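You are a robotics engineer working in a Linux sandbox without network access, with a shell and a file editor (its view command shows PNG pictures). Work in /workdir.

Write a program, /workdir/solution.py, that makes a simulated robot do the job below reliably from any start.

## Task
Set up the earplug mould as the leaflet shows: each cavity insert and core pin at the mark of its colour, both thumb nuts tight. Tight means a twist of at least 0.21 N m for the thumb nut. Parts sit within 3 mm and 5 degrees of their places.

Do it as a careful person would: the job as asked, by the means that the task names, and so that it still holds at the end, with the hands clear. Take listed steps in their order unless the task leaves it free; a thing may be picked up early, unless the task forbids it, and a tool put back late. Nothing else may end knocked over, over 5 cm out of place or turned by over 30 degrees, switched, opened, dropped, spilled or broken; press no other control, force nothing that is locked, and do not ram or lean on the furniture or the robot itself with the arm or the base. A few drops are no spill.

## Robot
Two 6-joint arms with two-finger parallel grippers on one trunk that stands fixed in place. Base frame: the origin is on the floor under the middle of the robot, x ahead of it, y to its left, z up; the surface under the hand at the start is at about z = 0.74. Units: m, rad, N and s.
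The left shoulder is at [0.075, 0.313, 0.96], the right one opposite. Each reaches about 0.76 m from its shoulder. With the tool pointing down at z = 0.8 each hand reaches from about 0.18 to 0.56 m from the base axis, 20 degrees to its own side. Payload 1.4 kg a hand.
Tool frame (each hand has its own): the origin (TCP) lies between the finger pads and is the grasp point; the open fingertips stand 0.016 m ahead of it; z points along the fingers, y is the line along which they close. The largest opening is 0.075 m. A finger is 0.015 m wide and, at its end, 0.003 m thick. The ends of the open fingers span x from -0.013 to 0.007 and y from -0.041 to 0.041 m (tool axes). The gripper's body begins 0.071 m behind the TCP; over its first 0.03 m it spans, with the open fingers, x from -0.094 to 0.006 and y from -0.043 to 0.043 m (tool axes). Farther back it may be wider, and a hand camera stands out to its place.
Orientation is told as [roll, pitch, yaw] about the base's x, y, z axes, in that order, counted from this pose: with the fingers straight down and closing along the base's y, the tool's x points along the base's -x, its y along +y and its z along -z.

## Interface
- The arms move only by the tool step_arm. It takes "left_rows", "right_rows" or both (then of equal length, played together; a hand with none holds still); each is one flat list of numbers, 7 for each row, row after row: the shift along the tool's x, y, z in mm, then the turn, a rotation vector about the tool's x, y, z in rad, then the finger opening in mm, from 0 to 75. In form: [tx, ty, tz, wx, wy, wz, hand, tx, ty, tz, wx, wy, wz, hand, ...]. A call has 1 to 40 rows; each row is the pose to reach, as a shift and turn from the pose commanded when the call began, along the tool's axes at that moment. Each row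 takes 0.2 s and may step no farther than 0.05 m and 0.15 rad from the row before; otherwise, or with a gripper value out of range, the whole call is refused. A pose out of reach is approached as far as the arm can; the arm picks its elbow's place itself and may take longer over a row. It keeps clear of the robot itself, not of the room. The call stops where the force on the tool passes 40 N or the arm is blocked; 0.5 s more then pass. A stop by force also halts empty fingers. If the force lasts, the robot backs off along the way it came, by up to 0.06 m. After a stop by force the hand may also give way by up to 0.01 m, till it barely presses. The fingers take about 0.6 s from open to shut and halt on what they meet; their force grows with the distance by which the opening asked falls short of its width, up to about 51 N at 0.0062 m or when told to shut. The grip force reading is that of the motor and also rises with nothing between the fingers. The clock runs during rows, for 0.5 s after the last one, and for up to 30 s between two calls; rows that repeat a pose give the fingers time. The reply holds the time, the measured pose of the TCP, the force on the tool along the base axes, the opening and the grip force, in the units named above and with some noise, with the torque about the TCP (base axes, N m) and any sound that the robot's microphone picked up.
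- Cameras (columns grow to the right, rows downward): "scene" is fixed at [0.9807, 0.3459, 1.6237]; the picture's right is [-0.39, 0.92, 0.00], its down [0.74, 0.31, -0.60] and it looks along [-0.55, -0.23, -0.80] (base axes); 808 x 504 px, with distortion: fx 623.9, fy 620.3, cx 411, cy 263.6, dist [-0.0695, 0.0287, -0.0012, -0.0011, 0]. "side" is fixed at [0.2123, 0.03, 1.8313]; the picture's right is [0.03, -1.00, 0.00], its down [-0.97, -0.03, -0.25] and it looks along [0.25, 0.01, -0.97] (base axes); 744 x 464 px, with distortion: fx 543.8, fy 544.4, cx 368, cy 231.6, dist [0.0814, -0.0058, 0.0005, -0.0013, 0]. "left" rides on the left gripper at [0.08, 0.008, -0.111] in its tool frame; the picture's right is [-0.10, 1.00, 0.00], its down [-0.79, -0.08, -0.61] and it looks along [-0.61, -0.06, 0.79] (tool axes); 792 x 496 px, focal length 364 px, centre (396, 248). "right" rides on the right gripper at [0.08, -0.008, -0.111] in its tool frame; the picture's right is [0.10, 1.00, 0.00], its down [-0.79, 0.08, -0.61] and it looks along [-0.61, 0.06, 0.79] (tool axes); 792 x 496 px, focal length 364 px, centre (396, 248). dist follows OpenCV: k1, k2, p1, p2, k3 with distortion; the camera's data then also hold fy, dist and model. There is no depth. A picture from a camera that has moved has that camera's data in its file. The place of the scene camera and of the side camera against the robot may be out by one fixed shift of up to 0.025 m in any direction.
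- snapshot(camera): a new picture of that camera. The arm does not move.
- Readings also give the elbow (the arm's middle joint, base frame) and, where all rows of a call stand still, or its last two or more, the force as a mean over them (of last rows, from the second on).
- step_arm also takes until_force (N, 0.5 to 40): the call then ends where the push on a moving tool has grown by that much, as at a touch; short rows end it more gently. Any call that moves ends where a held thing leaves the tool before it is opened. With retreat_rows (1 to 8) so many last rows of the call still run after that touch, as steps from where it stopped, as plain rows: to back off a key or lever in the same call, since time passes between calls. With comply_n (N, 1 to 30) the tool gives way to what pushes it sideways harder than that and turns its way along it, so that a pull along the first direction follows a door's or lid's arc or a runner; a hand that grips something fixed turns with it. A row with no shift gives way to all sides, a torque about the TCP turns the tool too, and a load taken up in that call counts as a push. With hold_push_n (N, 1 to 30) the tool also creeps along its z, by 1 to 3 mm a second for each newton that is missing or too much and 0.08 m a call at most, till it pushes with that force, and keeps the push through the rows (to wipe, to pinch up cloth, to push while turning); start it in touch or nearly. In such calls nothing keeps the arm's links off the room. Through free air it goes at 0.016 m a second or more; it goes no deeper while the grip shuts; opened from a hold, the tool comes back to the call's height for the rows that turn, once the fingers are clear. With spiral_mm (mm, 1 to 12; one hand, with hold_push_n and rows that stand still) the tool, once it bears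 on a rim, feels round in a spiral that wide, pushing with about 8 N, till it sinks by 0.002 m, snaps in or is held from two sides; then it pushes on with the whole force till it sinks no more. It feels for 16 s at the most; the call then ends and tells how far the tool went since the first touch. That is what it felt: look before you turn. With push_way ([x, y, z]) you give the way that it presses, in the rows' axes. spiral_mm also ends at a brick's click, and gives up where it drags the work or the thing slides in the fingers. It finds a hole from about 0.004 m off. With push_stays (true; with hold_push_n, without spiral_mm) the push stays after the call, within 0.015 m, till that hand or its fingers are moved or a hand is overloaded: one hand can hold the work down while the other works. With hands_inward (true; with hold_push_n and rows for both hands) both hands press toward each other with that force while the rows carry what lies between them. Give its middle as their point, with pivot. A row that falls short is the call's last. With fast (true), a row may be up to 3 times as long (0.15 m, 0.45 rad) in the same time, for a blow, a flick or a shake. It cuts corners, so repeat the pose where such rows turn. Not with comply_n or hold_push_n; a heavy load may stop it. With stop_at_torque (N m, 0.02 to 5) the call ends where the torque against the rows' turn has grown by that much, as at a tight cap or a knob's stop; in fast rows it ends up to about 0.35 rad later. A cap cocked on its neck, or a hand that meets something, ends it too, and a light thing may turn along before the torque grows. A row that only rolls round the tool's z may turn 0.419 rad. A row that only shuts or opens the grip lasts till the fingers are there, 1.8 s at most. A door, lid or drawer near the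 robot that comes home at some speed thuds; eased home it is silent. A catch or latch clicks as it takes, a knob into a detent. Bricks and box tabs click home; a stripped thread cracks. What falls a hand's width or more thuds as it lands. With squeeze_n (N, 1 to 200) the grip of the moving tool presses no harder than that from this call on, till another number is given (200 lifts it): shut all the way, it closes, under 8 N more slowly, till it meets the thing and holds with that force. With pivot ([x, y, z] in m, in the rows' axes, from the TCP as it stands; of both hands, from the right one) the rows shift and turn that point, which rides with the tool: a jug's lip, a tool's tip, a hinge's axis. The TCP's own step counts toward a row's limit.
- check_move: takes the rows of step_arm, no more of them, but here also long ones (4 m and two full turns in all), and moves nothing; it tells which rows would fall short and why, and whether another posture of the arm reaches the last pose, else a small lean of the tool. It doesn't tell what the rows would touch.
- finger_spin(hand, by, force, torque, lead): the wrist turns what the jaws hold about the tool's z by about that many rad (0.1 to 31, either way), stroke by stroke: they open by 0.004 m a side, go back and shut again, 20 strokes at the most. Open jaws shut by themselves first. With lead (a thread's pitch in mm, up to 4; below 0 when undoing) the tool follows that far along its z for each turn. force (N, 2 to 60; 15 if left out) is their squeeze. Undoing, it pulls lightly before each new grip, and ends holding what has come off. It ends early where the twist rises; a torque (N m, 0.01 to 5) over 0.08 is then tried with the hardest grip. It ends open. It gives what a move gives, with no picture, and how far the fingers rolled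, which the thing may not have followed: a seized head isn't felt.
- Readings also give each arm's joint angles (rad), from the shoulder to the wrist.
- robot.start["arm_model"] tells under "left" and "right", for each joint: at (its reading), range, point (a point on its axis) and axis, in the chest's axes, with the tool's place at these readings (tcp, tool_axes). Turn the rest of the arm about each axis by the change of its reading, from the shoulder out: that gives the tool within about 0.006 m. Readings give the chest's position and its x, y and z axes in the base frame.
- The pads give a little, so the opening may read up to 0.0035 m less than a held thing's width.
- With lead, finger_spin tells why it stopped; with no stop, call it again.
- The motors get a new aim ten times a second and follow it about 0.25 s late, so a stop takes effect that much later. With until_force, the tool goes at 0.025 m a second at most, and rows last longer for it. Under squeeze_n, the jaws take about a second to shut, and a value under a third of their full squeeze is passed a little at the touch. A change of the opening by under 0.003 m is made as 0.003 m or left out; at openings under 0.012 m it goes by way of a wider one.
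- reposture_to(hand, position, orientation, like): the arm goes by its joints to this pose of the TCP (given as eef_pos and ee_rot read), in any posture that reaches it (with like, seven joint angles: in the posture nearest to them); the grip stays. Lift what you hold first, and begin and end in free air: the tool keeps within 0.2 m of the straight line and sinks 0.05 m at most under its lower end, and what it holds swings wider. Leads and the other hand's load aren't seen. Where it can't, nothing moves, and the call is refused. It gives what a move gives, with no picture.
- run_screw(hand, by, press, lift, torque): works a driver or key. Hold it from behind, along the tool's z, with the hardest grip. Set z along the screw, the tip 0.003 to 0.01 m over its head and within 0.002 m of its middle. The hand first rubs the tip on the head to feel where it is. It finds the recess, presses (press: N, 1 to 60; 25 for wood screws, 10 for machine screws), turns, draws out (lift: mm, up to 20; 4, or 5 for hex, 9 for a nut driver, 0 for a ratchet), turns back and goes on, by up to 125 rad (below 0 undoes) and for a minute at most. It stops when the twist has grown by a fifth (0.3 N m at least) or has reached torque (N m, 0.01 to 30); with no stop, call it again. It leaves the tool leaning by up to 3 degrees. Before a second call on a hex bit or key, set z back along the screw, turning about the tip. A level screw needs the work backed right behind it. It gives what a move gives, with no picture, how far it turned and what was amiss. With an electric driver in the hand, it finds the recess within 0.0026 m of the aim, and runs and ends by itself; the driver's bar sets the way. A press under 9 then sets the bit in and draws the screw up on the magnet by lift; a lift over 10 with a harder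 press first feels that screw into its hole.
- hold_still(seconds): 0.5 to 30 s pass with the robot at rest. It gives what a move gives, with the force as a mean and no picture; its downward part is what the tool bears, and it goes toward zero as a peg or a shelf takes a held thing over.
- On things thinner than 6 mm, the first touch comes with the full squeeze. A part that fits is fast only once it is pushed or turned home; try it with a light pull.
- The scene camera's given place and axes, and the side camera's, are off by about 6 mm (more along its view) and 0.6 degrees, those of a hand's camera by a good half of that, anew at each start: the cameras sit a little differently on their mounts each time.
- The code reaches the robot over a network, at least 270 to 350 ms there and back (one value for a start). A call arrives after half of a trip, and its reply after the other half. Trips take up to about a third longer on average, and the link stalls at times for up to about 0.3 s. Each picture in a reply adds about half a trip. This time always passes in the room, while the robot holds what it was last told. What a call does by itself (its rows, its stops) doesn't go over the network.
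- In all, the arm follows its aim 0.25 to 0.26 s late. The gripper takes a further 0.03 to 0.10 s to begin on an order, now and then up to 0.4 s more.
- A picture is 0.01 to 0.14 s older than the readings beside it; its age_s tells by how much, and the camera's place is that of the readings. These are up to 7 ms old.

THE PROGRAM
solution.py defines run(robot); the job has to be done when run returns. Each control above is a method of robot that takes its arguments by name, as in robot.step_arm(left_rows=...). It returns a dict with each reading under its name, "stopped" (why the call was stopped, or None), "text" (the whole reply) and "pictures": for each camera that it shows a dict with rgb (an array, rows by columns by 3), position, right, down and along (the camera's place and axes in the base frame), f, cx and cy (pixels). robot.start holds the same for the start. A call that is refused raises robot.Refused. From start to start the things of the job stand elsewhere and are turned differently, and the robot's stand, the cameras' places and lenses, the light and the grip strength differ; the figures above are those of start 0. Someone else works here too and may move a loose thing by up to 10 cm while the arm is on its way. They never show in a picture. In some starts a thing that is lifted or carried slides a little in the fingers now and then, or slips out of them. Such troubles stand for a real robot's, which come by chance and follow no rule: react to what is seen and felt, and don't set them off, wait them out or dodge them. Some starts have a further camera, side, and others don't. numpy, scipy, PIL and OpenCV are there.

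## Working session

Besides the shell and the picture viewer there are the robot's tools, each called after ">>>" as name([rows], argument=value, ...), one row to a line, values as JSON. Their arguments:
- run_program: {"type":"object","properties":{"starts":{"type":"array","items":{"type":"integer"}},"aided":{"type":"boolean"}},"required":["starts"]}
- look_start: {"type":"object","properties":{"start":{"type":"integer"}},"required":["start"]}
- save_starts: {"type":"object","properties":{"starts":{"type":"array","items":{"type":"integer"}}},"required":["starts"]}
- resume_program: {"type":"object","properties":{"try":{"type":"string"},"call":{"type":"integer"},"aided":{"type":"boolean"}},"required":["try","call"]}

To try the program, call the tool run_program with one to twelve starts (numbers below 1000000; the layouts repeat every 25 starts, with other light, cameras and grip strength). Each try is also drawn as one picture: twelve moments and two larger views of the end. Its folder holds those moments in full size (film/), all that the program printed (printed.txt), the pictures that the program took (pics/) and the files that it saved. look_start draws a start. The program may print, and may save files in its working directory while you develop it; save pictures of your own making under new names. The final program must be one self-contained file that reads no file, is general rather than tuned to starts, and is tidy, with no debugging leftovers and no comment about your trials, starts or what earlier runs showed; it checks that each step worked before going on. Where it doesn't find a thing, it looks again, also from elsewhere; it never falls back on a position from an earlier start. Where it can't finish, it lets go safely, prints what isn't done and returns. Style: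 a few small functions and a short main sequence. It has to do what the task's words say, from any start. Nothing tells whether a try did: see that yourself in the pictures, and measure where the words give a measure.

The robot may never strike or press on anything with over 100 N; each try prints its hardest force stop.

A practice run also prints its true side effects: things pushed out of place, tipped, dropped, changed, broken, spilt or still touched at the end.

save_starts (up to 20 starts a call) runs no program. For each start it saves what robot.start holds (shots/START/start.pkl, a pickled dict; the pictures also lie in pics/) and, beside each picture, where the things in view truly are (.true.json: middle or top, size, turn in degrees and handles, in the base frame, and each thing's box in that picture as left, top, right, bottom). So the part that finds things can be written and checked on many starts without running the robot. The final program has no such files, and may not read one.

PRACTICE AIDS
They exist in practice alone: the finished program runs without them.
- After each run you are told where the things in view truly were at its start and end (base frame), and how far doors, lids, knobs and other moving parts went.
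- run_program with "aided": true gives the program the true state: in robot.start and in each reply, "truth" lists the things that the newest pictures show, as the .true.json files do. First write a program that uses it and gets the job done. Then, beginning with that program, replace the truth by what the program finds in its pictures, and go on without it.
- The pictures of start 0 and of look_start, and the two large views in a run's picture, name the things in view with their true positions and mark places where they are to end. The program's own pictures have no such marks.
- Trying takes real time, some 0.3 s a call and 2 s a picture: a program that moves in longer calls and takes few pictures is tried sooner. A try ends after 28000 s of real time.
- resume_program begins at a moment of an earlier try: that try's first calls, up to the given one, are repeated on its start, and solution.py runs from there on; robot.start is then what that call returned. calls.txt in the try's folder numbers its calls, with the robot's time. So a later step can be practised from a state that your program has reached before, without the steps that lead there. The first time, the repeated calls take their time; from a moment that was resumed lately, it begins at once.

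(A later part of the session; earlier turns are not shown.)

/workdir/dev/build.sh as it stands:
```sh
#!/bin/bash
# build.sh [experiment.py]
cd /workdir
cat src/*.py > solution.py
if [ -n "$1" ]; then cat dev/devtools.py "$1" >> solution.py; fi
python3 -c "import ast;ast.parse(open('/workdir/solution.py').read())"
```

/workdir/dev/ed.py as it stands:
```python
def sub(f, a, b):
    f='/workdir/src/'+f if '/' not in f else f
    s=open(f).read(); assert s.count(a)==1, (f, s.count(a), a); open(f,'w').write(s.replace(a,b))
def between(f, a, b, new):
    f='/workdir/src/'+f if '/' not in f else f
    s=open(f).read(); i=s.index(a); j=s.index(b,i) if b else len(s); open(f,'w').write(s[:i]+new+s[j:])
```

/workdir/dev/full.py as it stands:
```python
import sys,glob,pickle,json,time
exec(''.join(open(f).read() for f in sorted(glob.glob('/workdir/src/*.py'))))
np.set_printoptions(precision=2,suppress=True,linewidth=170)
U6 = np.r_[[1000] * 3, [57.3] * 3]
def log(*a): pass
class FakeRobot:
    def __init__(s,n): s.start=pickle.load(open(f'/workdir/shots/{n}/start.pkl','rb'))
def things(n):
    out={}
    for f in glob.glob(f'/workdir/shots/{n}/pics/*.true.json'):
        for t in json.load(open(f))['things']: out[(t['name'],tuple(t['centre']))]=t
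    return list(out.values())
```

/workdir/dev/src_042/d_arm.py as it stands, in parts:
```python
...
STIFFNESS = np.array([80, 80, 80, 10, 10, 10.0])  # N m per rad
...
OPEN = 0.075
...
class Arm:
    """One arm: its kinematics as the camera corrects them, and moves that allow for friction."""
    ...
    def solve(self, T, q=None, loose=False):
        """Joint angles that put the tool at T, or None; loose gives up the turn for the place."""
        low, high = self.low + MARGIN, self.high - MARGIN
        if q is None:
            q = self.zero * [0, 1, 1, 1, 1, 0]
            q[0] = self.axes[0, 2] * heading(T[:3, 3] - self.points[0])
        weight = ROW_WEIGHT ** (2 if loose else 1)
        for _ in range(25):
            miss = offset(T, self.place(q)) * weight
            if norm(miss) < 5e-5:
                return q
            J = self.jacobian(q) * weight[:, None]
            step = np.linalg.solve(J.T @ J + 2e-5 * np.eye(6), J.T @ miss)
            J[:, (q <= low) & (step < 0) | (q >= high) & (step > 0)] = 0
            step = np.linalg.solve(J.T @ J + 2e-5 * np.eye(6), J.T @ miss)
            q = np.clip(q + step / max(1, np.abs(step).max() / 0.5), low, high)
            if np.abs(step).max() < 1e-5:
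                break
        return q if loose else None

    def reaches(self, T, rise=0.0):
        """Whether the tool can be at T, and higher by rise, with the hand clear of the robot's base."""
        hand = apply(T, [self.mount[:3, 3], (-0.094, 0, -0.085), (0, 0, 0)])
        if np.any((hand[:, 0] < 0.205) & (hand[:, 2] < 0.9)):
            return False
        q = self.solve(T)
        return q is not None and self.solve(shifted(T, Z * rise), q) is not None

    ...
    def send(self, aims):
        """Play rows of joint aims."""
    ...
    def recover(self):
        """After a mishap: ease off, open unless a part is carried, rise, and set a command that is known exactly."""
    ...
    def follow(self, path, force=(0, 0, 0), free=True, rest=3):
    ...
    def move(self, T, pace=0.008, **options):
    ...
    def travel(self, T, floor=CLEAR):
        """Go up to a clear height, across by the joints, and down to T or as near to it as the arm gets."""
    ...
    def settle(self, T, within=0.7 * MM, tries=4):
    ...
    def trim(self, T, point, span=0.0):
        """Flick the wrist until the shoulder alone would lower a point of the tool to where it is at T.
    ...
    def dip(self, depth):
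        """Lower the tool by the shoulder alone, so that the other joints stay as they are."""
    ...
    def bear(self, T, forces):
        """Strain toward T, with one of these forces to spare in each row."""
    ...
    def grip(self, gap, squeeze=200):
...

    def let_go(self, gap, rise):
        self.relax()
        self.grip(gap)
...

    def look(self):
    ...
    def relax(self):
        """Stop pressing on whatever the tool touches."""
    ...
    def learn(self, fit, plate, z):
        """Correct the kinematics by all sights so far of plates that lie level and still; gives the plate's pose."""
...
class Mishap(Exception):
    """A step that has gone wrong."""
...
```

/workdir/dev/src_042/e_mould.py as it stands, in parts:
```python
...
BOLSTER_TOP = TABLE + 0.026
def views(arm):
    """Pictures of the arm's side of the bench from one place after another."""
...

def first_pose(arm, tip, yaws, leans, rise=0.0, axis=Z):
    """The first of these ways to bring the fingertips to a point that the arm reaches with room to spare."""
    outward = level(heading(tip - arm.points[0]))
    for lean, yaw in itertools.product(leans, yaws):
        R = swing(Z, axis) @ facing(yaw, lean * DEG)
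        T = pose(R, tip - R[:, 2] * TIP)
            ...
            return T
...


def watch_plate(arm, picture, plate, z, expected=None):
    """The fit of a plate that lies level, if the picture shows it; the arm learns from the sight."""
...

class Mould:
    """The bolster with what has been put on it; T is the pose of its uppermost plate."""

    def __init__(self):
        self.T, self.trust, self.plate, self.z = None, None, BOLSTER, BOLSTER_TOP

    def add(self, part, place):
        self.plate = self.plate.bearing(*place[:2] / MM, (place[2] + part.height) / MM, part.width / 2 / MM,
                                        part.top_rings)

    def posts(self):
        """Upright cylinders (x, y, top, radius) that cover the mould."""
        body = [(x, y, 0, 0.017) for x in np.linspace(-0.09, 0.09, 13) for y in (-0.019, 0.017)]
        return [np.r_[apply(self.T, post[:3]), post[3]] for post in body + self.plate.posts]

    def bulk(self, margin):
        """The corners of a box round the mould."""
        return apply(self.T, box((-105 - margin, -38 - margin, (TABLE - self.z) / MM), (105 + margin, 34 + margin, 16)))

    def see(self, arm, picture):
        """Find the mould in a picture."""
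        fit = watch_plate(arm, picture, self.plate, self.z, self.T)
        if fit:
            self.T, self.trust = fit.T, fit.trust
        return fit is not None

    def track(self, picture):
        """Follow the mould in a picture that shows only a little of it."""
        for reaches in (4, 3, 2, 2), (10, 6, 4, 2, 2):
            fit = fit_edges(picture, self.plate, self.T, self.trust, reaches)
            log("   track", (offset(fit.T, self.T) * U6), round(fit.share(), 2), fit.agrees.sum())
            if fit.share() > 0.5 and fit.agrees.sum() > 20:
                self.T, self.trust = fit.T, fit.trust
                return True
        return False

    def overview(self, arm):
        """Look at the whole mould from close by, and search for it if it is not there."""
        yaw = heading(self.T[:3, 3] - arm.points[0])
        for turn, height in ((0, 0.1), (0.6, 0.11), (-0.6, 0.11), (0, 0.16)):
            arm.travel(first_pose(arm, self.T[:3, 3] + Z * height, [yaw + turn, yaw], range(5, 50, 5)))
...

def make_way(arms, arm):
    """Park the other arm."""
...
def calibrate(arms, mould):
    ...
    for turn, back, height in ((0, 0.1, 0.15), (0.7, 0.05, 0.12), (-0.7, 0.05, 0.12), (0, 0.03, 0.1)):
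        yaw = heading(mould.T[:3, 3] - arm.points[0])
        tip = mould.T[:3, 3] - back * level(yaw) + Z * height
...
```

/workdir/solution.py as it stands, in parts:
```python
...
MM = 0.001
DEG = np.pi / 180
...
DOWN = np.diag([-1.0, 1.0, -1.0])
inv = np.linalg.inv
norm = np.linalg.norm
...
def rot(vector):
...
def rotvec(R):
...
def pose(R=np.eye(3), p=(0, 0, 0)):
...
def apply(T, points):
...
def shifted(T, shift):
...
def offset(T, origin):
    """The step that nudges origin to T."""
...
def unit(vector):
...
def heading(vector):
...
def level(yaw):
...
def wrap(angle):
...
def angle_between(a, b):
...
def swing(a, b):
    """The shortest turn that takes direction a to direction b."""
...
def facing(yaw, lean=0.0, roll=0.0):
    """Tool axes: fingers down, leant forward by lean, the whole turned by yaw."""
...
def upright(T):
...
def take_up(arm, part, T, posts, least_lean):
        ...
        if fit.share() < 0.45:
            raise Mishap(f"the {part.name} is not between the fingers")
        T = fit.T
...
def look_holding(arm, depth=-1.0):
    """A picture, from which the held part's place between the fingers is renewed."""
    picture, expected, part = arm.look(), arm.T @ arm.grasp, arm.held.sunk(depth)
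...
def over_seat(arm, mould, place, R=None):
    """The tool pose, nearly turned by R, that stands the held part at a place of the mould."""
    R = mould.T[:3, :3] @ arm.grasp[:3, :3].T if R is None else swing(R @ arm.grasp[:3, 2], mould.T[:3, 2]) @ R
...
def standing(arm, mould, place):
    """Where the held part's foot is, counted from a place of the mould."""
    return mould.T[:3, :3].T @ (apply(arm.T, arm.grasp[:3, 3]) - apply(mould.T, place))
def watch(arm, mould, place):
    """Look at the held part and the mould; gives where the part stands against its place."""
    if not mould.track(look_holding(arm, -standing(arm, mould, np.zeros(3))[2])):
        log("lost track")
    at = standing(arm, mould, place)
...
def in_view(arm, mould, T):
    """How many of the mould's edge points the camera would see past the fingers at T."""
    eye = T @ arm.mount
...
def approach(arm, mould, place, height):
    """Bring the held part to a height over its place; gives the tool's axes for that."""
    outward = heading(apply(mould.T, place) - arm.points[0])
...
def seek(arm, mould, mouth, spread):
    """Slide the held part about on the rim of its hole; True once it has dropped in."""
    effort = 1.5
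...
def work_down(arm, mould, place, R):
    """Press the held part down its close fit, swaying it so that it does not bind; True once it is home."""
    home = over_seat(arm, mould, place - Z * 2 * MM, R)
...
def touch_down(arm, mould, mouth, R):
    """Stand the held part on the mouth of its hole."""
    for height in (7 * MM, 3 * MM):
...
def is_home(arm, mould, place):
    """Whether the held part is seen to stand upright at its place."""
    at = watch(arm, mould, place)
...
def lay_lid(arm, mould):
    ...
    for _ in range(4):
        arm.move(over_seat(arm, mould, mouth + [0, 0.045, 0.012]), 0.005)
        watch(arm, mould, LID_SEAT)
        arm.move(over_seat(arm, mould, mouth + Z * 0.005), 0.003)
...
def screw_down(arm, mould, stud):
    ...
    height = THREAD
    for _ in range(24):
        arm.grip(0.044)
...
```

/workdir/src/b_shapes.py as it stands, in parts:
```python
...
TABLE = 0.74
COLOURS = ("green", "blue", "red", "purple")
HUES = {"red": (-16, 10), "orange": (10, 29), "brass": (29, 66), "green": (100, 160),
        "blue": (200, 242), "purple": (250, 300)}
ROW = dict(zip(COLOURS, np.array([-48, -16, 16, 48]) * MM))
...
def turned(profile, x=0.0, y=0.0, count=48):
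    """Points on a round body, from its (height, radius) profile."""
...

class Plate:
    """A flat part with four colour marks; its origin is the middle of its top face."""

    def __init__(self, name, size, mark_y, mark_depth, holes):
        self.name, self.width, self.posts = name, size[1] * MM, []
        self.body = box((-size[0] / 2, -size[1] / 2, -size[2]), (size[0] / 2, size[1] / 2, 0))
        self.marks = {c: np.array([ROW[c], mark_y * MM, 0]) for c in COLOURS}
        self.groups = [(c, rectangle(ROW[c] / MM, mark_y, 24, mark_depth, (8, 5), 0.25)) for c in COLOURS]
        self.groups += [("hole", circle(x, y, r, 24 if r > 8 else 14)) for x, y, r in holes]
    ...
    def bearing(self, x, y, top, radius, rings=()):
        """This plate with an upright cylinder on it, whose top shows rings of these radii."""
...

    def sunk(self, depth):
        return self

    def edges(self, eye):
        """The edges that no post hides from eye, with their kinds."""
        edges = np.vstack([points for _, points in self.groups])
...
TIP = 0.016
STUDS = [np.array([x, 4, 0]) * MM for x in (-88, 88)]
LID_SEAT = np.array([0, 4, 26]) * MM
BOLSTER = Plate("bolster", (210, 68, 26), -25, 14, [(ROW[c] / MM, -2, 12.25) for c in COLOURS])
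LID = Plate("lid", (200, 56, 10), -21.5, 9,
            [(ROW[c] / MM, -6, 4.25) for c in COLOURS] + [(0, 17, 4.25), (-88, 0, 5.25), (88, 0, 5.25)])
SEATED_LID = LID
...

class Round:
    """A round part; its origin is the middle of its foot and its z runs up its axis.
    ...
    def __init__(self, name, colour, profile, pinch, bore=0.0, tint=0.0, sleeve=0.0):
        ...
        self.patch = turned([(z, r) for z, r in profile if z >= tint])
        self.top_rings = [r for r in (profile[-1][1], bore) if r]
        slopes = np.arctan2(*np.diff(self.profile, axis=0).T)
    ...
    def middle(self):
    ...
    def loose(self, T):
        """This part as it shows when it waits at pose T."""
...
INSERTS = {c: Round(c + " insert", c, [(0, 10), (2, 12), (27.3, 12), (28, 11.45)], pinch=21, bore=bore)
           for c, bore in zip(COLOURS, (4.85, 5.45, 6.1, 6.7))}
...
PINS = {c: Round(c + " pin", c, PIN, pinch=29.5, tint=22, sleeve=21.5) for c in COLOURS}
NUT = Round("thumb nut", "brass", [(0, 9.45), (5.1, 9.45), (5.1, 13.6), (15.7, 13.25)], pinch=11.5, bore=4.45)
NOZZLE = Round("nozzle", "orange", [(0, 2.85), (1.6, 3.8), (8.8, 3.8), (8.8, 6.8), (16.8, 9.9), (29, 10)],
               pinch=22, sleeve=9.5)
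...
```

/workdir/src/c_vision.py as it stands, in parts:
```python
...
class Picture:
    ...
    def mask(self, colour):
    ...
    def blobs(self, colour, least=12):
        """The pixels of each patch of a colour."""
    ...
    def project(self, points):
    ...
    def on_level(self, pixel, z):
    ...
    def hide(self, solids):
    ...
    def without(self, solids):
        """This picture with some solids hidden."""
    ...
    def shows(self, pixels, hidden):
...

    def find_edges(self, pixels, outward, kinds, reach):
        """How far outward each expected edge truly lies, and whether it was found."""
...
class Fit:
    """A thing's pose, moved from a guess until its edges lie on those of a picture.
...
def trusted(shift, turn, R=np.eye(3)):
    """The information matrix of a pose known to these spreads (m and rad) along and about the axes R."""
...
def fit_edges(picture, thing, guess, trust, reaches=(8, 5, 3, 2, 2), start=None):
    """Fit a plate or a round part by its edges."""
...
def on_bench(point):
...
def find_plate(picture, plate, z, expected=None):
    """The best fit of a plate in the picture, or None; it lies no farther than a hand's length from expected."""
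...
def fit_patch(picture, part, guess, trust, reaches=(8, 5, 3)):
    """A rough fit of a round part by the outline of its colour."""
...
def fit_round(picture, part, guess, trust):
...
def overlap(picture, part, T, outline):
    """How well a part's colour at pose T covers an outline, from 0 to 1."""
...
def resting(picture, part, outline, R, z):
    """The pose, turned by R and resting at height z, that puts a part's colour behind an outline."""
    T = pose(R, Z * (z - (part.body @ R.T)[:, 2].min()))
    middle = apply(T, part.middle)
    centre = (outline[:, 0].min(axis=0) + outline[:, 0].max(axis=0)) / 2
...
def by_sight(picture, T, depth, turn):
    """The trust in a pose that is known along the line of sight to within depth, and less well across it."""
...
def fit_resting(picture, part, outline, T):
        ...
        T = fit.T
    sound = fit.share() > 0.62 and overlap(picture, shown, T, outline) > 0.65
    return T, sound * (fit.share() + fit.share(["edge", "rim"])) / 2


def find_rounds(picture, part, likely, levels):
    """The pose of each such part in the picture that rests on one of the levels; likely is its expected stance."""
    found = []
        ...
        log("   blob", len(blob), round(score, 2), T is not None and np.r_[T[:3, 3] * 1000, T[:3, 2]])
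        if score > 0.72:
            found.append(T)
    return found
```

```bash
cd /workdir && cat > src/g_parts.py <<'EOF'


# ---------------------------------------------------------------- taking up the round parts

TURNS = np.array([0, 25, -25, 50, -50, 70, -70, 90, -90]) * DEG
# Points on a finger and on the underside of the hand, in tool axes.
FINGER_SKIN = np.array([(x, y, z) for z, back, front, thick in ((16, -5, 5, 3.6), (6, -13, 6, 4.5), (-4, -22, 7, 5.5),
                                                                (-14, -30, 8, 7), (-30, -40, 10, 16))
                        for x in np.linspace(back, front, 6) for y in (0, thick)]) * MM
HAND_SKIN = np.array([(x, y, z) for x, z in ((-60, -60), (-94, -71), (-94, -101), (70, -85), (97, -98), (111, -116))
                      for y in np.linspace(-40, 40, 5)]) * MM


class Seat:
    """Where a part goes on the mould's uppermost plate.

    Counted up from that place, the part is a close fit from the height entry down, and the hand leaves it
    at the height rest. The fingers lean by lean degrees or more, so that the camera sees past them.
    """

    def __init__(self, part, place, entry, lean=0, rest=0.0):
        self.part, self.place, self.entry, self.lean, self.rest = part, np.array(place), entry, lean, rest
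        self.tries = 0


def slant(grasp):
    """How far the fingers lean forward when the part that they hold so stands upright."""
    return np.arctan2(-grasp[0, 2], -grasp[2, 2])


def clearance(T, gap, posts):
    """How near the hand comes to the bench or to upright cylinders (x, y, top, radius)."""
    fingers = [apply(T, (FINGER_SKIN + Y * gap / 2) * [1, side, 1]) for side in (-1, 1)]
    hand = apply(T, HAND_SKIN)
    points, posts = np.vstack(fingers + [hand])[:, None], np.array(posts)
    apart = np.maximum(norm(points[..., :2] - posts[:, :2], axis=2) - posts[:, 3], points[..., 2] - posts[:, 2])
    return min(apart.min(), hand[:, 2].min() - TABLE - 0.016)


def roomiest(arm, tools, gap, posts, rise, rank=lambda T: 0):
    """The first of these tool poses that is in reach and has room for the hand; None if none is in reach."""
    def order(T):
        room = clearance(T, gap, posts)
        return room < 0, rank(T) * (room >= 0), -min(room, 5 * MM)

    for T in sorted(tools, key=order):
        if arm.reaches(shifted(T, 0.012 * level(arm.bearing(T[:3, 3]))), rise) and arm.reaches(T):
            return T
    return None


def neighbours(picture, mould, point=None):
    """Upright cylinders that cover the mould and all coloured things but the one at point."""
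    spots = [picture.on_level(blob.mean(axis=0), TABLE + 0.026) for c in HUES for blob in picture.blobs(c, 40)]
    if point is not None:
        own = picture.on_level(picture.project(point), TABLE + 0.026)
        spots = [spot for spot in spots if norm(spot - own) > 0.014]
    return [np.r_[spot[:2], TABLE + 0.042, 0.012] for spot in spots] + mould.posts()


def pinching(part, T, R):
    """The tool pose, turned nearly by R, that pinches a part at pose T square to its axis."""
    R = swing(R[:, 1], R[:, 1] - T[:3, 2] * (T[:3, 2] @ R[:, 1])) @ R
    tip = apply(T, part.pinch) + R[:, 2] * 0.004
    return pose(R, tip + Z * max(part.lowest(T) + 0.004 - tip[2], 0) - R[:, 2] * TIP)


def least_slant(arm, mould, seat):
    """How far the fingers must lean to get to a seat."""
    tip = apply(mould.T, seat.place + seat.part.pinch - Z * 0.004)
    outward = arm.bearing(tip)
    return angle_between(first_pose(arm, tip + 0.015 * level(outward), [outward], range(seat.lean, 45, 5), 0.07)[:3, 2], -Z)


def plan_grip(arm, mould, seat, T, posts):
    """The tool pose for taking up a part at T that comes nearest to suiting its seat; None if it is out of reach."""
    part, outward, least = seat.part, arm.bearing(T[:3, 3]), least_slant(arm, mould, seat)

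    def unhandy(tool):
        held = slant(inv(tool) @ T)
        return round(max(max(least, 25 * DEG * (T[0, 3] > 0.52)) - held, held - 42 * DEG, 0) / (5 * DEG))

    axes = [facing(outward + turn, lean * DEG) for turn in np.roll(TURNS, 2 - 2 * seat.tries)
            for lean in sorted(range(-45, 46, 5), key=abs)]
    tools = [pinching(part, T, R) for R in axes if abs(R[:, 1] @ T[:3, 2]) < 0.35]
    tool = roomiest(arm, tools, part.width + 0.014, posts, 0.055, unhandy)
    if tool is not None: log("  plan", part.name, T[:3, 3] * 1000, T[:3, 2], 'clear', round(clearance(tool, part.width + 0.014, posts) * 1000, 1), 'turn', round(wrap(heading(-tool[:3, 0]) - outward) / DEG), 'slant', round(slant(inv(tool) @ T) / DEG), tool[:3, 2])
    return tool


def loose_parts(picture, mould, part, likely=np.eye(3)):
    """The poses of such parts on the bench or on top of the mould, but for those that have been fitted."""
    picture = picture.without([apply(mould.T, body) for body in mould.bodies])
    return find_rounds(picture, part, likely, [TABLE + 0.004, mould.z])


def hover(arm, mould, seat, T, picture):
    """Go over a part that a picture shows at T and look again; gives its pose and a grip, or None."""
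    part, posts = seat.part, []
    for _ in range(3):
        posts = [post for post in posts if norm(post[:2] - T[:2, 3]) > 0.03]
        posts += neighbours(picture, mould, apply(T, part.middle))
        tool = plan_grip(arm, mould, seat, T, posts)
        if tool is None:
            break
        arm.gap = part.width + 0.014
        arm.travel(shifted(tool, Z * 0.045))
        picture, planned = arm.look(), T
        found = loose_parts(picture, mould, part, T[:3, :3])
        if not found:
            break
        T = min(found, key=lambda seen: norm(offset(seen, planned)[:3]))
        if norm(offset(T, planned)[:3]) < 0.02 and angle_between(T[:3, 2], planned[:3, 2]) < 10 * DEG:
            return T, tool
    return None


def take_up(arm, part, T, tool):
    """Close in on a part from above, looking on the way, and lift it."""
    R = tool[:3, :3]
    for height, doubt in (0.033, 9 * MM), (0.016, 3 * MM), (0, 0.4 * MM):
        arm.move(shifted(pinching(part, T, R), Z * height), 0.005)
        picture = arm.look()
        fit = fit_round(picture, part.loose(T), T, by_sight(picture, T, doubt, 0.5 * DEG))
        log("  near", part.name, fit.T[:3, 3] * 1000, fit.T[:3, 2], round(fit.share(), 2))
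        if fit.share() < 0.45:
            raise Mishap(f"the {part.name} is not between the fingers")
        T = fit.T
    if norm(offset(arm.T, pinching(part, T, R))[:3]) > 1.5 * MM:
        arm.settle(pinching(part, T, R), 1.2 * MM)
    arm.pinch(part)
    grasp = inv(arm.T) @ T
    axis, pinch = unit(grasp[:3, 2] * [1, 0, 1]), apply(grasp, part.pinch) * [1, 0, 1]
    arm.held, arm.grasp = part, pose(swing(Z, axis), pinch - axis * part.pinch[2])
    arm.move(shifted(arm.T, Z * 0.04), 0.004)
    look_holding(arm, doubt=2 * MM)


def fetch(arms, mould, seat):
    """Search the bench for a part and take it up."""
    for arm in arms:
        make_way(arms, arm)
        for picture in views(arm):
            for T in loose_parts(picture, mould, seat.part):
                plan = hover(arm, mould, seat, T, picture)
                if plan:
                    return take_up(arm, seat.part, *plan)
    raise Mishap(f"the {seat.part.name} is not to be seen within reach")


def put_down(arm, mould):
    """Set the held part on the bare bench, as upright as the hand can, or else with its top away from the middle."""
    part, lean = arm.held, slant(arm.grasp)
    arm.travel(pose(facing(0), (0.27, 0.34 * arm.sign, 0.93)))
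    posts, tools = neighbours(look_holding(arm), mould, apply(arm.T @ arm.grasp, part.middle)), []
    for share, x, y in itertools.product((1, 0.8, 0.6, 0), (0.3, 0.27), (0.33, 0.39, 0.27)):
        T = pose(facing(np.copysign(np.pi / 2, lean) * arm.sign, share * np.clip(lean, -45 * DEG, 45 * DEG)))
        tools.append(shifted(T, [x, y * arm.sign, TABLE - min(part.lowest(T @ arm.grasp), T[2, 2] * TIP - 0.004)]))
    tool = roomiest(arm, tools, min(part.width + 0.014, OPEN), posts, 0.05)
    if tool is None:
        raise Mishap(f"there is no place to put the {part.name} down")
    log("  put down", tool[:3, 3] * 1000, tool[:3, 2], (tool @ arm.grasp)[:3, 2])
    arm.travel(shifted(tool, Z * 0.03))
    arm.move(shifted(tool, -Z * MM), 0.003)
    arm.let_go(min(part.width + 0.014, OPEN), 0.05)


# ---------------------------------------------------------------- setting them in

def look_holding(arm, depth=-1.0, doubt=0.4 * MM):
    """A picture, from which the held part's place between the fingers is renewed."""
    picture, expected, part = arm.look(), arm.T @ arm.grasp, arm.held.sunk(depth)
    pinch = trusted(np.array([9, 0.5, 9]) * MM, np.array([0.5, 12, 0.5]) * DEG, arm.T[:3, :3])
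    fit = fit_edges(picture, part, expected, pinch + by_sight(picture, expected, doubt, 0.5 * DEG), (3, 2, 2))
    for turn in (0.5 * DEG, 12 * DEG):
        if fit.share() < 0.78:
            trust = pinch + by_sight(picture, expected, 4 * MM, turn)
            start = None if part is LID else fit_patch(picture, part, expected, trust, (16, 8, 5, 3)).T
            slid = fit_edges(picture, part, expected, trust, (12, 8, 5, 3, 2) if part is LID else (3, 2, 2), start)
            log("   loose", round(fit.share(), 2), round(slid.share(), 2))
            fit = slid if slid.share() > fit.share() + 0.15 else fit
    log("   held", offset(inv(arm.T) @ fit.T, arm.grasp) * U6, round(fit.share(), 2))
    picture.hide([apply(fit.T, arm.held.body)])
    arm.grasp = inv(arm.T) @ fit.T
    return picture


def over_seat(arm, mould, place, R=None):
    """The tool pose, nearly turned by R, that stands the held part at a place of the mould."""
    R = mould.T[:3, :3] @ arm.grasp[:3, :3].T if R is None else swing(R @ arm.grasp[:3, 2], mould.T[:3, 2]) @ R
    return pose(R, apply(mould.T, place) - R @ arm.grasp[:3, 3])


def standing(arm, mould, place):
    """Where the held part's foot is, counted from a place of the mould."""
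    return apply(inv(mould.T) @ arm.T, arm.grasp[:3, 3]) - place


def watch(arm, mould, place):
    """Look at the held part and the mould; gives where the part stands against its place."""
    if not mould.track(look_holding(arm, -standing(arm, mould, np.zeros(3))[2])):
        log("lost track")
    log("  at", standing(arm, mould, place) * 1000)
    return standing(arm, mould, place)


def in_view(arm, mould, T):
    """How many of the mould's edge points the camera would see past the fingers at T."""
    eye = T @ arm.mount
    rays = apply(inv(eye) @ mould.T, mould.plate.edges(apply(inv(mould.T), eye[:3, 3]))[0][:, :3])
    x, y = rays[:, 0] / rays[:, 2], rays[:, 1] / rays[:, 2]
    return np.sum((y > -0.65) & (y < np.abs(x) - 0.2))


def approach(arm, mould, place, height):
    """Bring the held part to a height over its place; gives the tool's axes for that."""
    outward = arm.bearing(apply(mould.T, place))
    tools = [over_seat(arm, mould, place, facing(outward + turn * DEG, slant(arm.grasp))) for turn in range(-100, 101, 10)]
    tools.sort(key=lambda T: abs(wrap(heading(-T[:3, 0]) - outward)) * 20 - min(in_view(arm, mould, T), 130))
    T = roomiest(arm, tools, arm.held.width + 0.007, mould.posts(), height + 0.03)
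    if T is None:
        raise Mishap(f"the place of the {arm.held.name} is out of reach")
    R = T[:3, :3]
    log("  place", 'clear', clearance(T, arm.held.width + 0.007, mould.posts()), 'turn', wrap(heading(-R[:, 0]) - outward) / DEG, 'view', in_view(arm, mould, T), 'slant', slant(arm.grasp) / DEG)
    aloft = over_seat(arm, mould, place * [0.5, 0.5, 1] + Z * (height + 0.045), R)
    arm.travel(shifted(aloft, 0.025 * level(heading(-R[:, 0]))))
    if not mould.see(arm, look_holding(arm)):
        mould.overview(arm)
    arm.travel(over_seat(arm, mould, place + Z * height, R), 0.85)
    return R


def touch_down(arm, mould, mouth, R):
    """Stand the held part on the mouth of its hole."""
    for height in (7 * MM, 3 * MM):
        arm.move(over_seat(arm, mould, mouth + Z * height, R), 0.003)
        watch(arm, mould, mouth)
    arm.trim(over_seat(arm, mould, mouth, R), arm.grasp[:3, 3])
    arm.dip(max(standing(arm, mould, mouth)[2], 0) + 6 * MM)
    watch(arm, mould, mouth)
    log("  touch", standing(arm, mould, mouth)[2] * 1000)


def seek(arm, mould, mouth, spread):
    """Slide the held part about on the rim of its hole; True once it has dropped in."""
    effort = 1.5
    for count in range(10):
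        at = standing(arm, mould, mouth)
        log("   seek", at * 1000, round(effort, 1))
        if at[2] < -4 * MM or norm(at[:2]) > 3.5 * MM:
            break
        goal = level(2.4 * count) * spread * count ** 0.5
        way = unit((goal - at) * [1, 1, 0])
        shove = mould.T[:3, :3] @ way * effort
        arm.bear(shifted(arm.T, -Z * 2 * MM), [shove * share - Z * 2.5 for share in (0.4, 0.7, 0.85, 1, 1)])
        short = (goal - standing(arm, mould, mouth)) @ way + 0.5 * MM
        effort = np.clip(effort + 300 * np.clip(short, -2 * MM, 2 * MM), 0.5, 4)
    return standing(arm, mould, mouth)[2] < -4 * MM


def work_down(arm, mould, place, R):
    """Press the held part down its close fit, swaying it so that it does not bind; True once it is home."""
    home = over_seat(arm, mould, place - Z * 2 * MM, R)
    arm.follow(arm.path(home, 0.002) or [arm.q], free=False)
    for count in range(10):
        before = standing(arm, mould, place)[2]
        sway = level(1.1 * count) * min(3 + count, 6)
        arm.bear(home, [sway * np.sin(turn * np.pi / 4) - Z * min(2 + count, 7) for turn in range(1, 9)])
        height = standing(arm, mould, place)[2]
        log("   down", before * 1000, height * 1000)
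        if height < 3.5 * MM and before - height < 0.4 * MM:
            return True
    return False


def is_home(arm, mould, place):
    """Whether the held part is seen to stand upright at its place."""
    at = watch(arm, mould, place)
    return norm(at[:2]) < 4 * MM and at[2] < 4 * MM and angle_between((arm.T @ arm.grasp)[:3, 2], Z) < 9 * DEG


def set_in(arm, mould, seat):
    """Lower the held part into its seat."""
    mouth, rest = seat.place + Z * seat.entry, seat.place + Z * seat.rest
    R = approach(arm, mould, rest, seat.entry - seat.rest + 0.02)
    for attempt in range(4):
        watch(arm, mould, rest)
        touch_down(arm, mould, mouth, R)
        if (seek(arm, mould, mouth, (0.4 + 0.15 * attempt) * MM) and work_down(arm, mould, rest, R)
                and is_home(arm, mould, rest)):
            return
        arm.move(shifted(arm.T, Z * (0.015 - standing(arm, mould, mouth)[2])), 0.003)
    raise Mishap(f"the {seat.part.name} does not go in")


def depth_seen(arm, mould, seat):
    """How high over its place a part is seen to stand in its seat; None if it is not in it."""
    picture, part = arm.look(), seat.part
    column = np.vstack([part.body + seat.place, part.body + seat.place + Z * seat.entry])
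    mould.track(picture.without([apply(mould.T, column)]))
    trust = trusted(np.array([0.35, 0.35, 2.5]) * MM, 0.8 * DEG)
    fits = [fit_edges(picture, part.sunk(-place[2]), mould.T @ pose(p=place), trust, (4, 3, 2, 2))
            for place in seat.place + np.arange(0, seat.entry + 3 * MM, 2.5 * MM)[:, None] * Z]
    fit = max(fits, key=Fit.share)
    at = apply(inv(mould.T), fit.T[:3, 3]) - seat.place
    log(" seated", at * 1000, round(fit.share(), 2), round(picture.tinted(part, fit.T), 2), [round(f.share(), 2) for f in fits])
    return at[2] if fit.share() > 0.55 and picture.tinted(part, fit.T) > 0.5 and norm(at[:2]) < 2 * MM else None


def check_seated(arm, mould, seat):
    height = depth_seen(arm, mould, seat)
    if height is None or height > seat.rest + 2 * MM:
        raise Mishap(f"the {seat.part.name} is not down in its place")


def left_in(arms, mould, seat):
    """How high an earlier try has left a part in its seat; None if it is not in it."""
    seat.tries += 1
    if seat.tries == 1 or holder(arms):
        return None
    make_way(arms, arms[0])
    mould.visit(arms[0])
    return depth_seen(arms[0], mould, seat)


def holder(arms):
    return next((arm for arm in arms if arm.held), None)


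def handy_hold(arms, mould, seat):
    """The arm that holds a part so that it can go to its seat; if need be it is put down and taken anew."""
    if holder(arms) and seat.tries % 3 == 0:
        put_down(holder(arms), mould)
    for _ in range(4):
        if not holder(arms):
            fetch(arms, mould, seat)
        arm = holder(arms)
        if least_slant(arm, mould, seat) - 12 * DEG < slant(arm.grasp) < 57 * DEG:
            return arm
        put_down(arm, mould)
    raise Mishap(f"the {seat.part.name} cannot be taken the right way up")


def seat_part(arms, mould, seat):
    """Get a round part into its seat, from wherever it is."""
    height, arm, part = left_in(arms, mould, seat), arms[0], seat.part
    if height is not None:
        if height < seat.rest + 2 * MM:
            return
        T = mould.T @ pose(p=seat.place + Z * height)
        tool = plan_grip(arm, mould, seat, T, mould.posts())
        if tool is None:
            raise Mishap(f"the {part.name} sticks out of reach")
        arm.gap = part.width + 0.014
        arm.travel(shifted(tool, Z * 0.045))
        take_up(arm, part, T, tool)
    arm = handy_hold(arms, mould, seat)
    set_in(arm, mould, seat)
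    arm.let_go(part.width + 0.007, 0.04)
    check_seated(arm, mould, seat)


def fit_part(arms, mould, seat):
    seat_part(arms, mould, seat)
    mould.add(seat.part, seat.place)
EOF
cat > src/h_lid.py <<'EOF'


# ---------------------------------------------------------------- the lid

def find_lid(arm):
    """The pose of the lid, on the rails of its tray or lower down."""
    for picture in views(arm):
        fit = find_plate(picture, LID, TABLE + 0.024)
        if fit and on_bench(fit.T[:3, 3]):
            return fit.T
    raise Mishap("the lid is not to be seen")


def lid_hold(arm, mould, lid):
    """The tool's pose against the lid, across its middle, with which the arm can take it and lay it on the mould."""
    outward = arm.bearing(lid[:3, 3])
    for roll, lean, turn in itertools.product(range(0, 24, 3), (0, 10, -10, 20), (0, np.pi)):
        R = facing(turn, lean * DEG, np.sign(np.sin(outward - heading(lid[:3, 0]) - turn)) * roll * DEG)
        hold = pose(R, -Z * min(0.015 - 0.0003 * roll, max(lid[2, 3] - TABLE - 0.004, 0.007)) - R[:, 2] * TIP)
        if (arm.reaches(shifted(lid @ hold, 0.008 * level(outward)), 0.04) and arm.reaches(lid @ hold)
                and arm.reaches(mould.T @ pose(p=LID_SEAT) @ hold, 0.06)):
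            return hold
    raise Mishap("the lid is out of reach")


def take_lid(arm, mould, lid):
    hold, arm.gap = lid_hold(arm, mould, lid), OPEN
    log("lid", lid[:3, 3] * 1000, heading(lid[:3, 0]) / DEG, lid[:3, 2], rotvec(hold[:3, :3] @ DOWN) / DEG)
    arm.travel(shifted(lid @ hold, Z * 0.04))
    fit = find_plate(arm.look(), LID, lid[2, 3], lid)
    if fit is None or norm(offset(fit.T, lid)[:3]) > 0.02:
        raise Mishap("the lid is no longer where it was")
    log("  near lid", fit.T[:3, 3] * 1000, fit.T[:3, 2], round(fit.share(), 2))
    arm.move(shifted(fit.T @ hold, Z * 0.017), 0.005)
    fit = fit_edges(arm.look(), LID, fit.T, fit.trust, (5, 3, 2, 2))
    log("  near lid", fit.T[:3, 3] * 1000, fit.T[:3, 2], round(fit.share(), 2))
    arm.settle(fit.T @ hold, 1.5 * MM)
    arm.pinch(LID)
    arm.held, arm.grasp, arm.load = LID, inv(arm.T) @ fit.T, 2.9
    look_holding(arm)
    arm.move(shifted(arm.T, Z * 0.035), 0.004)
    look_holding(arm)


def lay_lid(arm, mould, seat):
    arm.travel(over_seat(arm, mould, seat.place + [0, 0.07, 0.06]))
    if not mould.see(arm, look_holding(arm)):
        mould.overview(arm)
    mouth = seat.place + Z * seat.entry
    for _ in range(4):
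        arm.travel(over_seat(arm, mould, mouth + [0, 0.045, 0.012]), mould.z + mouth[2] + 0.012)
        watch(arm, mould, seat.place)
        arm.move(over_seat(arm, mould, mouth + Z * 0.005), 0.003)
        arm.trim(over_seat(arm, mould, mouth), arm.grasp[:3, 3], 0.088)
        arm.dip(max(standing(arm, mould, mouth)[2], 0) + 8 * MM)
        if seek(arm, mould, mouth, 0.5 * MM) and work_down(arm, mould, seat.place, None):
            arm.let_go(OPEN, 0.05)
            return check_seated(arm, mould, seat)
        arm.move(shifted(arm.T, Z * (0.012 - standing(arm, mould, mouth)[2])), 0.003)
    raise Mishap("the lid does not go down over the studs")


def fit_lid(arms, mould, seat):
    height, arm = left_in(arms, mould, seat), arms[0]
    if height is None and not arm.held:
        make_way(arms, arm)
        mould.overview(arm)
        take_lid(arm, mould, find_lid(arm))
    elif height is not None and height > 2 * MM:
        take_lid(arm, mould, mould.T @ pose(p=seat.place + Z * height))
    if arm.held:
        lay_lid(arm, mould, seat)
    mould.cover()
EOF
cat > src/i_nuts.py <<'EOF'


# ---------------------------------------------------------------- the thumb nuts

STROKE = 1.6
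TWIST = 0.42  # N m at the wrist, which reads up to 0.1 N m more than the nut gets
WIND_UP = 0.085


def on_nut(arm, nut, yaw):
    """The upright tool pose that has a nut's knurl in the middle of the pads."""
    R = facing(arm.bearing(nut) + yaw)
    return pose(R, nut + Z * (0.004 + TIP) + R[:, 0] * 0.003)


def turning(arm, nut, yaw):
    """Joint angles that turn the tool about a nut to a yaw."""
    start, path = wrap(heading(-arm.T[:3, 0]) - arm.bearing(nut)), [arm.q]
    for turn in np.linspace(start, yaw, int(abs(yaw - start) / 0.13) + 2)[1:]:
        path.append(arm.solve(on_nut(arm, nut, turn), path[-1], loose=True))
    return path[1:]


def stroke(arm, nut, pieces):
    """Turn a nut on by half a turn with a light grip; False if it resists on the way."""
    arm.pinch(NUT, 25)
    for yaw in np.linspace(STROKE, -STROKE, pieces + 1)[1:]:
        aims = arm.aims(turning(arm, nut, yaw))[0]
        arm.send(aims + aims[-1:])
        twist = (aims[-1][5] - arm.q[5] - arm.lag[1, 5]) * STIFFNESS[5]
        log("   twist", round(twist, 2), round(arm.opening * 1000, 1))
        if twist > 0.22:
            return False
    return True


def tighten(arm):
    """Lean on the nut with the hardest grip; True once it has borne the twist, False if it runs on."""
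    arm.relax()
    arm.pinch(NUT)
    borne = []
    for _ in range(10):
        before = arm.q[5]
        arm.send([arm.resting() + WIND_UP * np.eye(6)[5]] * 3)
        twist = arm.reply[arm.side + "_wrist_torque"][2]
        log("   tighten", round((arm.q[5] - before) * 1000, 1), twist)
        borne = borne + [twist] if twist > TWIST and arm.q[5] - before < WIND_UP / 4 else []
        if len(borne) == 3:
            print(f"thumb nut tight: the wrist reads {np.mean(borne):.2f} N m")
            return True
        if twist < 0.15:
            break
    return False


def screw_down(arm, mould, seat):
    """Run a nut that stands on its stud down to the lid, and tighten it."""
    height, arm.gap = seat.rest, 0.044
    arm.travel(shifted(on_nut(arm, apply(mould.T, seat.place), STROKE), Z * 0.035))
    for count in range(24):
        height = depth_seen(arm, mould, seat)
        if height is None:
            raise Mishap("the thumb nut is not on its stud")
        nut, near = apply(mould.T, seat.place + Z * height), height < 1.8 * MM
        miss = norm(offset(on_nut(arm, nut, STROKE), arm.T)[:3])
        if miss > 1.5 * MM:
            arm.settle(on_nut(arm, nut, STROKE), MM, 2)
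        if miss > 0.01:
            continue
        if (not stroke(arm, nut, 10 if near else 2) or near) and height < 2.5 * MM and tighten(arm):
            return arm.let_go(0.044, 0.04)
        arm.relax()
        arm.grip(0.044)
        arm.follow(turning(arm, nut, STROKE), free=False, rest=2)
    raise Mishap("the thumb nut does not come tight")


def fit_nut(arms, mould, seat):
    seat_part(arms, mould, seat)
    make_way(arms, arms[0])
    screw_down(arms[0], mould, seat)
    mould.add(NUT, seat.place)
EOF
cat > src/z_main.py <<'EOF'


# ---------------------------------------------------------------- the job

def steps(arms, mould):
    """The steps of the leaflet, in its order; the first arm that a step is given takes the lead in it."""
    left, right = arms, arms[::-1]
    yield "finding the bolster with the right hand", partial(calibrate, right, mould)
    yield "finding the bolster with the left hand", partial(calibrate, left, mould)
    yield "bolster", partial(bring_near, left, mould)
    for c, part in INSERTS.items():
        yield part.name, partial(fit_part, left, mould, Seat(part, (ROW[c], -0.002, -0.012), 0.012, lean=10))
    yield "lid", partial(fit_lid, right, mould, Seat(LID, LID_SEAT, 0.024))
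    for number, stud in zip(("first", "second"), STUDS):
        yield number + " thumb nut", partial(fit_nut, right, mould, Seat(NUT, stud * X, 0.014, rest=0.007))
    for c, part in PINS.items():
        yield part.name, partial(fit_part, left, mould, Seat(part, (ROW[c], -0.006, -0.022), 0.021, lean=25))
    yield "nozzle", partial(fit_part, right, mould, Seat(NOZZLE, (0, 0.017, -0.0088), 0.0088, lean=25))


def persist(step, arms):
    """Do a step, and after a mishap try it again."""
    for _ in range(6):
        try:
            step()
            return True
        except Mishap as mishap:
            print("trouble:", mishap)
            log("TROUBLE", mishap)
            for arm in arms:
                arm.recover()
    return False


def run(robot):
    arms, mould = [Arm(robot, side) for side in ("left", "right")], Mould()
    work = list(steps(arms, mould))
    while work and persist(work[0][1], arms):
        work.pop(0)
    for arm in arms:
        persist(lambda: arm.held and put_down(arm, mould), arms)
        persist(arm.park, arms)
    print("not done: " + ", ".join(name for name, _ in work) if work else "the mould is set up")
EOF
python3 - <<'EOF'
exec(open('/workdir/dev/ed.py').read())
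# shapes
sub('b_shapes.py','''class Plate:
    """A flat part with four colour marks; its origin is the middle of its top face."""
''','''class Part:
    """A part's shape: body holds points on its hull, and tints holds points inside each of its colours."""

    def lowest(self, T):
        return apply(T, self.body)[:, 2].min()

    def sunk(self, depth):
        return self


class Plate(Part):
    """A flat part with four colour marks; its origin is the middle of its top face."""
''')
sub('b_shapes.py','''        self.name, self.width, self.posts = name, size[1] * MM, []
''','''        self.name, self.width, self.middle, self.posts = name, size[1] * MM, np.zeros(3), []
''')
sub('b_shapes.py','''        self.groups = [(c, rectangle''','''        self.tints = {c: turned([(0, 2)], *self.marks[c][:2] / MM, 6) for c in COLOURS}
        self.groups = [(c, rectangle''')
sub('b_shapes.py','''    def sunk(self, depth):
        return self

    def edges(self, eye):
        """The edges that no post''','''    def edges(self, eye):
        """The edges that no post''')
sub('b_shapes.py','class Round:','class Round(Part):')
sub('b_shapes.py','''        self.top_rings = [r''','''        self.tints = {colour: turned([(profile[-1][0], 0.8 * profile[-1][1])], count=16)}
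        self.top_rings = [r''')
# vision
sub('c_vision.py','''    def find_edges(self, pixels''','''    def tinted(self, part, T):
        """The share of a part's colours that the picture shows, were the part at pose T."""
        shown = []
        for colour, points in part.tints.items():
            pixels = self.project(apply(T, points))
            column, row = np.round(pixels[self.shows(pixels, self.hidden)]).astype(int).T
            shown += list(self.mask(colour)[row, column])
        return sum(shown) / max(len(shown), 4)

    def find_edges(self, pixels''')
sub('c_vision.py','''    T = pose(R, Z * (z - (part.body @ R.T)[:, 2].min()))
''','''    T = pose(R, Z * (z - part.lowest(pose(R))))
''')
sub('c_vision.py','''    sound = fit.share() > 0.62 and overlap(picture, shown, T, outline) > 0.65
''','''    sound = fit.share() > 0.62 and overlap(picture, shown, T, outline) > 0.65
    if T[2, 2] > np.cos((13 if part.sleeve else 7) * DEG):
        T = pose(p=apply(T, part.middle) - part.middle)
''')
sub('c_vision.py','''    """The pose of each such part in the picture that rests on one of the levels; likely is its expected stance."""''',
'''    """The poses of such parts that rest on one of the levels, the surest first; likely is their expected stance."""''')
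sub('c_vision.py','''        if score > 0.72:
            found.append(T)
    return found''','''        if score > 0.8:
            found.append((score, T))
    return [T for _, T in sorted(found, key=lambda fit: -fit[0])]''')
# arm
sub('d_arm.py','''    def reaches(self, T, rise=0.0):''','''    def bearing(self, point):
        """The heading from the shoulder to a point."""
        return heading(point - self.points[0])

    def reaches(self, T, rise=0.0):''')
sub('d_arm.py','''heading(T[:3, 3] - self.points[0])''','''self.bearing(T[:3, 3])''')
sub('d_arm.py','''    def let_go(self''','''    def pinch(self, part, squeeze=200):
        """Shut the fingers on a part, and make sure by their opening that they have it."""
        gap = self.gap
        self.grip(0, squeeze)
        log("  gripped", self.opening)
        if abs(self.opening + 1.3 * MM - part.width) > 2.7 * MM:
            self.grip(max(gap, min(part.width + 0.01, OPEN)))
            raise Mishap(f"the fingers missed the {part.name}")

    def let_go(self''')
# mould
sub('e_mould.py','''def first_pose(arm, tip, yaws, leans, rise=0.0, axis=Z):''','''def first_pose(arm, tip, yaws, leans, rise=0.0):''')
sub('e_mould.py','''    outward = level(heading(tip - arm.points[0]))
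''','''    outward = level(arm.bearing(tip))
''')
sub('e_mould.py','''swing(Z, axis) @ facing''','''facing''')
between('e_mould.py','def watch_plate','class Mould','')
between('e_mould.py','class Mould','def make_way','''class Mould:
    """The bolster with what has been put on it; T is the pose of its uppermost plate, and z is its height."""

    def __init__(self):
        self.T, self.trust, self.plate, self.z, self.bodies = None, None, BOLSTER, BOLSTER_TOP, []

    def add(self, part, place):
        self.bodies.append(part.body + place)
        self.plate = self.plate.bearing(*place[:2] / MM, (place[2] + part.height) / MM, part.width / 2 / MM,
                                        part.top_rings)

    def cover(self):
        self.T, self.plate, self.z, self.bodies = self.T @ pose(p=LID_SEAT), SEATED_LID, self.z + LID_SEAT[2], []

    def posts(self):
        """Upright cylinders (x, y, top, radius) that cover the mould."""
        body = [(x, y, 0, 0.017) for x in np.linspace(-0.09, 0.09, 13) for y in (-0.019, 0.017)]
        return [np.r_[apply(self.T, post[:3]), post[3]] for post in body + self.plate.posts]

    def see(self, arm, picture):
        """Find the mould in a picture; the arm learns from the sight."""
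        fit = find_plate(picture, self.plate, self.z, self.T)
        if fit is None or not on_bench(fit.T[:3, 3]):
            return False
        T = arm.learn(fit, self.plate, self.z)
        picture.camera = arm.T @ arm.mount
        flat = pose(rot(heading(T[:3, 0]) * Z), [*T[:2, 3], self.z])
        trust = trusted(np.array([3, 3, 0.7]) * MM, np.array([0.2, 0.2, 2]) * DEG)
        fit = fit_edges(picture, self.plate, flat, trust, (3, 2, 2))
        self.T, self.trust = fit.T, fit.trust
        return True

    def track(self, picture):
        """Follow the mould in a picture that shows only a little of it."""
        for reaches in (4, 3, 2, 2), (10, 6, 4, 2, 2):
            fit = fit_edges(picture, self.plate, self.T, self.trust, reaches)
            log("   track", (offset(fit.T, self.T) * U6), round(fit.share(), 2), fit.agrees.sum())
            if fit.share() > 0.5 and fit.agrees.sum() > 20:
                self.T, self.trust = fit.T, fit.trust
                return True
        return False

    def visit(self, arm, turn=0.0, height=0.1):
        """Look at the whole mould from close by; True if it is seen."""
        yaw = arm.bearing(self.T[:3, 3])
        arm.travel(first_pose(arm, self.T[:3, 3] + Z * height, [yaw + turn, yaw], range(5, 50, 5)))
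        return self.see(arm, look_holding(arm) if arm.held else arm.look())

    def overview(self, arm):
        """Look at the mould, and search for it if it is not where it was."""
        if not (any(self.visit(arm, *view) for view in ((0, 0.1), (0.6, 0.11), (-0.6, 0.11), (0, 0.16)))
                or any(self.see(arm, picture) for picture in views(arm))):
            raise Mishap("the mould is not to be seen")


''')
sub('e_mould.py','yaw = heading(mould.T[:3, 3] - arm.points[0])','yaw = arm.bearing(mould.T[:3, 3])')
EOF
cat exp/full.py; sed -i 's/getattr(step.args\[2\], .name., ..) if len(step.args) > 2/step.args[2].part.name if len(step.args) > 2/' exp/full.py; cat exp/full.py; dev/build.sh exp/full.py; python3 -m pyflakes solution.py 2>&1 | head
```

```text
_persist = persist
def persist(step, arms):
    robot = arms[0].robot
    if hasattr(step, 'func'):
        log("STEP", step.func.__name__, getattr(step.args[2], 'name', '') if len(step.args) > 2 else '', 'call', robot._n - 1)
        checkpoint(robot, 'c%d' % (robot._n - 1), arms, step.args[1], quiet=True)
    return _persist(step, arms)
_run = run
def run(robot):
    try: _run(robot)
    finally: save()
_persist = persist
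def persist(step, arms):
    robot = arms[0].robot
    if hasattr(step, 'func'):
        log("STEP", step.func.__name__, step.args[2].part.name if len(step.args) > 2 else '', 'call', robot._n - 1)
        checkpoint(robot, 'c%d' % (robot._n - 1), arms, step.args[1], quiet=True)
    return _persist(step, arms)
_run = run
def run(robot):
    try: _run(robot)
    finally: save()
python3.13: No module named pyflakes
```

```bash
cd /workdir && python3 - <<'EOF'
exec(open('/workdir/dev/ed.py').read())
sub('h_lid.py','''        arm.travel(over_seat(arm, mould, mouth + [0, 0.045, 0.012]), mould.z + mouth[2] + 0.012)
''','''        arm.move(over_seat(arm, mould, mouth + [0, 0.045, 0.012]), 0.005)
''')
sub('h_lid.py','return check_seated(arm, mould, seat)','return check_seated(arm, mould, seat, 0)')
sub('g_parts.py','''def check_seated(arm, mould, seat):
    height = depth_seen(arm, mould, seat)
    if height is None or height > seat.rest + 2 * MM:''','''def check_seated(arm, mould, seat, rest):
    height = depth_seen(arm, mould, seat)
    if height is None or height > rest + 2 * MM:''')
sub('g_parts.py','''    check_seated(arm, mould, seat)
''','''    check_seated(arm, mould, seat, seat.rest)
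''')
sub('i_nuts.py','''        if (not stroke(arm, nut, 10 if near else 2) or near) and height < 2.5 * MM and tighten(arm):
            return arm.let_go(0.044, 0.04)
''','''        if (not stroke(arm, nut, 10 if near else 2) or near) and tighten(arm):
            arm.let_go(0.044, 0.04)
            return check_seated(arm, mould, seat, 0)
''')
sub('i_nuts.py','''    height, arm.gap = seat.rest, 0.044
''','''    arm.gap = 0.044
''')
sub('i_nuts.py','for count in range(24)','for _ in range(24)')
EOF
sed -i 's/depth_seen/height_seen/g' src/*.py
cat > dev/sm.py <<'EOF'
import re,sys,glob
for run in sorted(sum((glob.glob('/workdir/runs/'+a+'*') for a in sys.argv[1:]),[])):
    print(run.split('/')[-1])
    for blk in open(run+'/log.txt').read().split('STEP')[1:]:
        L=blk.split('\n'); g=lambda k:[l.split(k)[1] for l in L if k in l]
        f=lambda s:[float(x) for x in re.findall(r'-?\d+\.?\d*(?:e-?\d+)?',s)]
        if not g('gripped'): 
            if g('TROUBLE'): print('  ',L[0][:22],[t[:50] for t in g('TROUBLE')])
            continue
        held=[f(s) for s in g(' held ') if '[' in s]
        print('  %-16s'%L[0].replace('fit_part ','').replace('fit_','').replace('call ','').replace('thumb nut ','')[:18],'plan',[tuple(int(x) for x in f(s)[6:9]) for s in g(' plan ')],'near',[f(s)[-1] for s in g(' near ')][-1:],'open',[round(f(s)[0]*1000,1) for s in g('gripped')][:1],
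          'jump %.1f'%max([sum(x*x for x in h[:3])**.5 for h in held]+[0]),'min %.2f'%min([h[-1] for h in held]+[1]),'touch',[round(f(s)[0],1) for s in g(' touch ')],'seek',len(g(' seek ')),'down',len(g(' down ')),
          'seat',[(round(f(s)[2],1),f(s)[3],f(s)[4]) for s in g(' seated ')][-1:],*(['TR',[t[:50] for t in g('TROUBLE')][:3]] if g('TROUBLE') else []))
EOF
dev/build.sh exp/full.py
```

```text
(no output)
```

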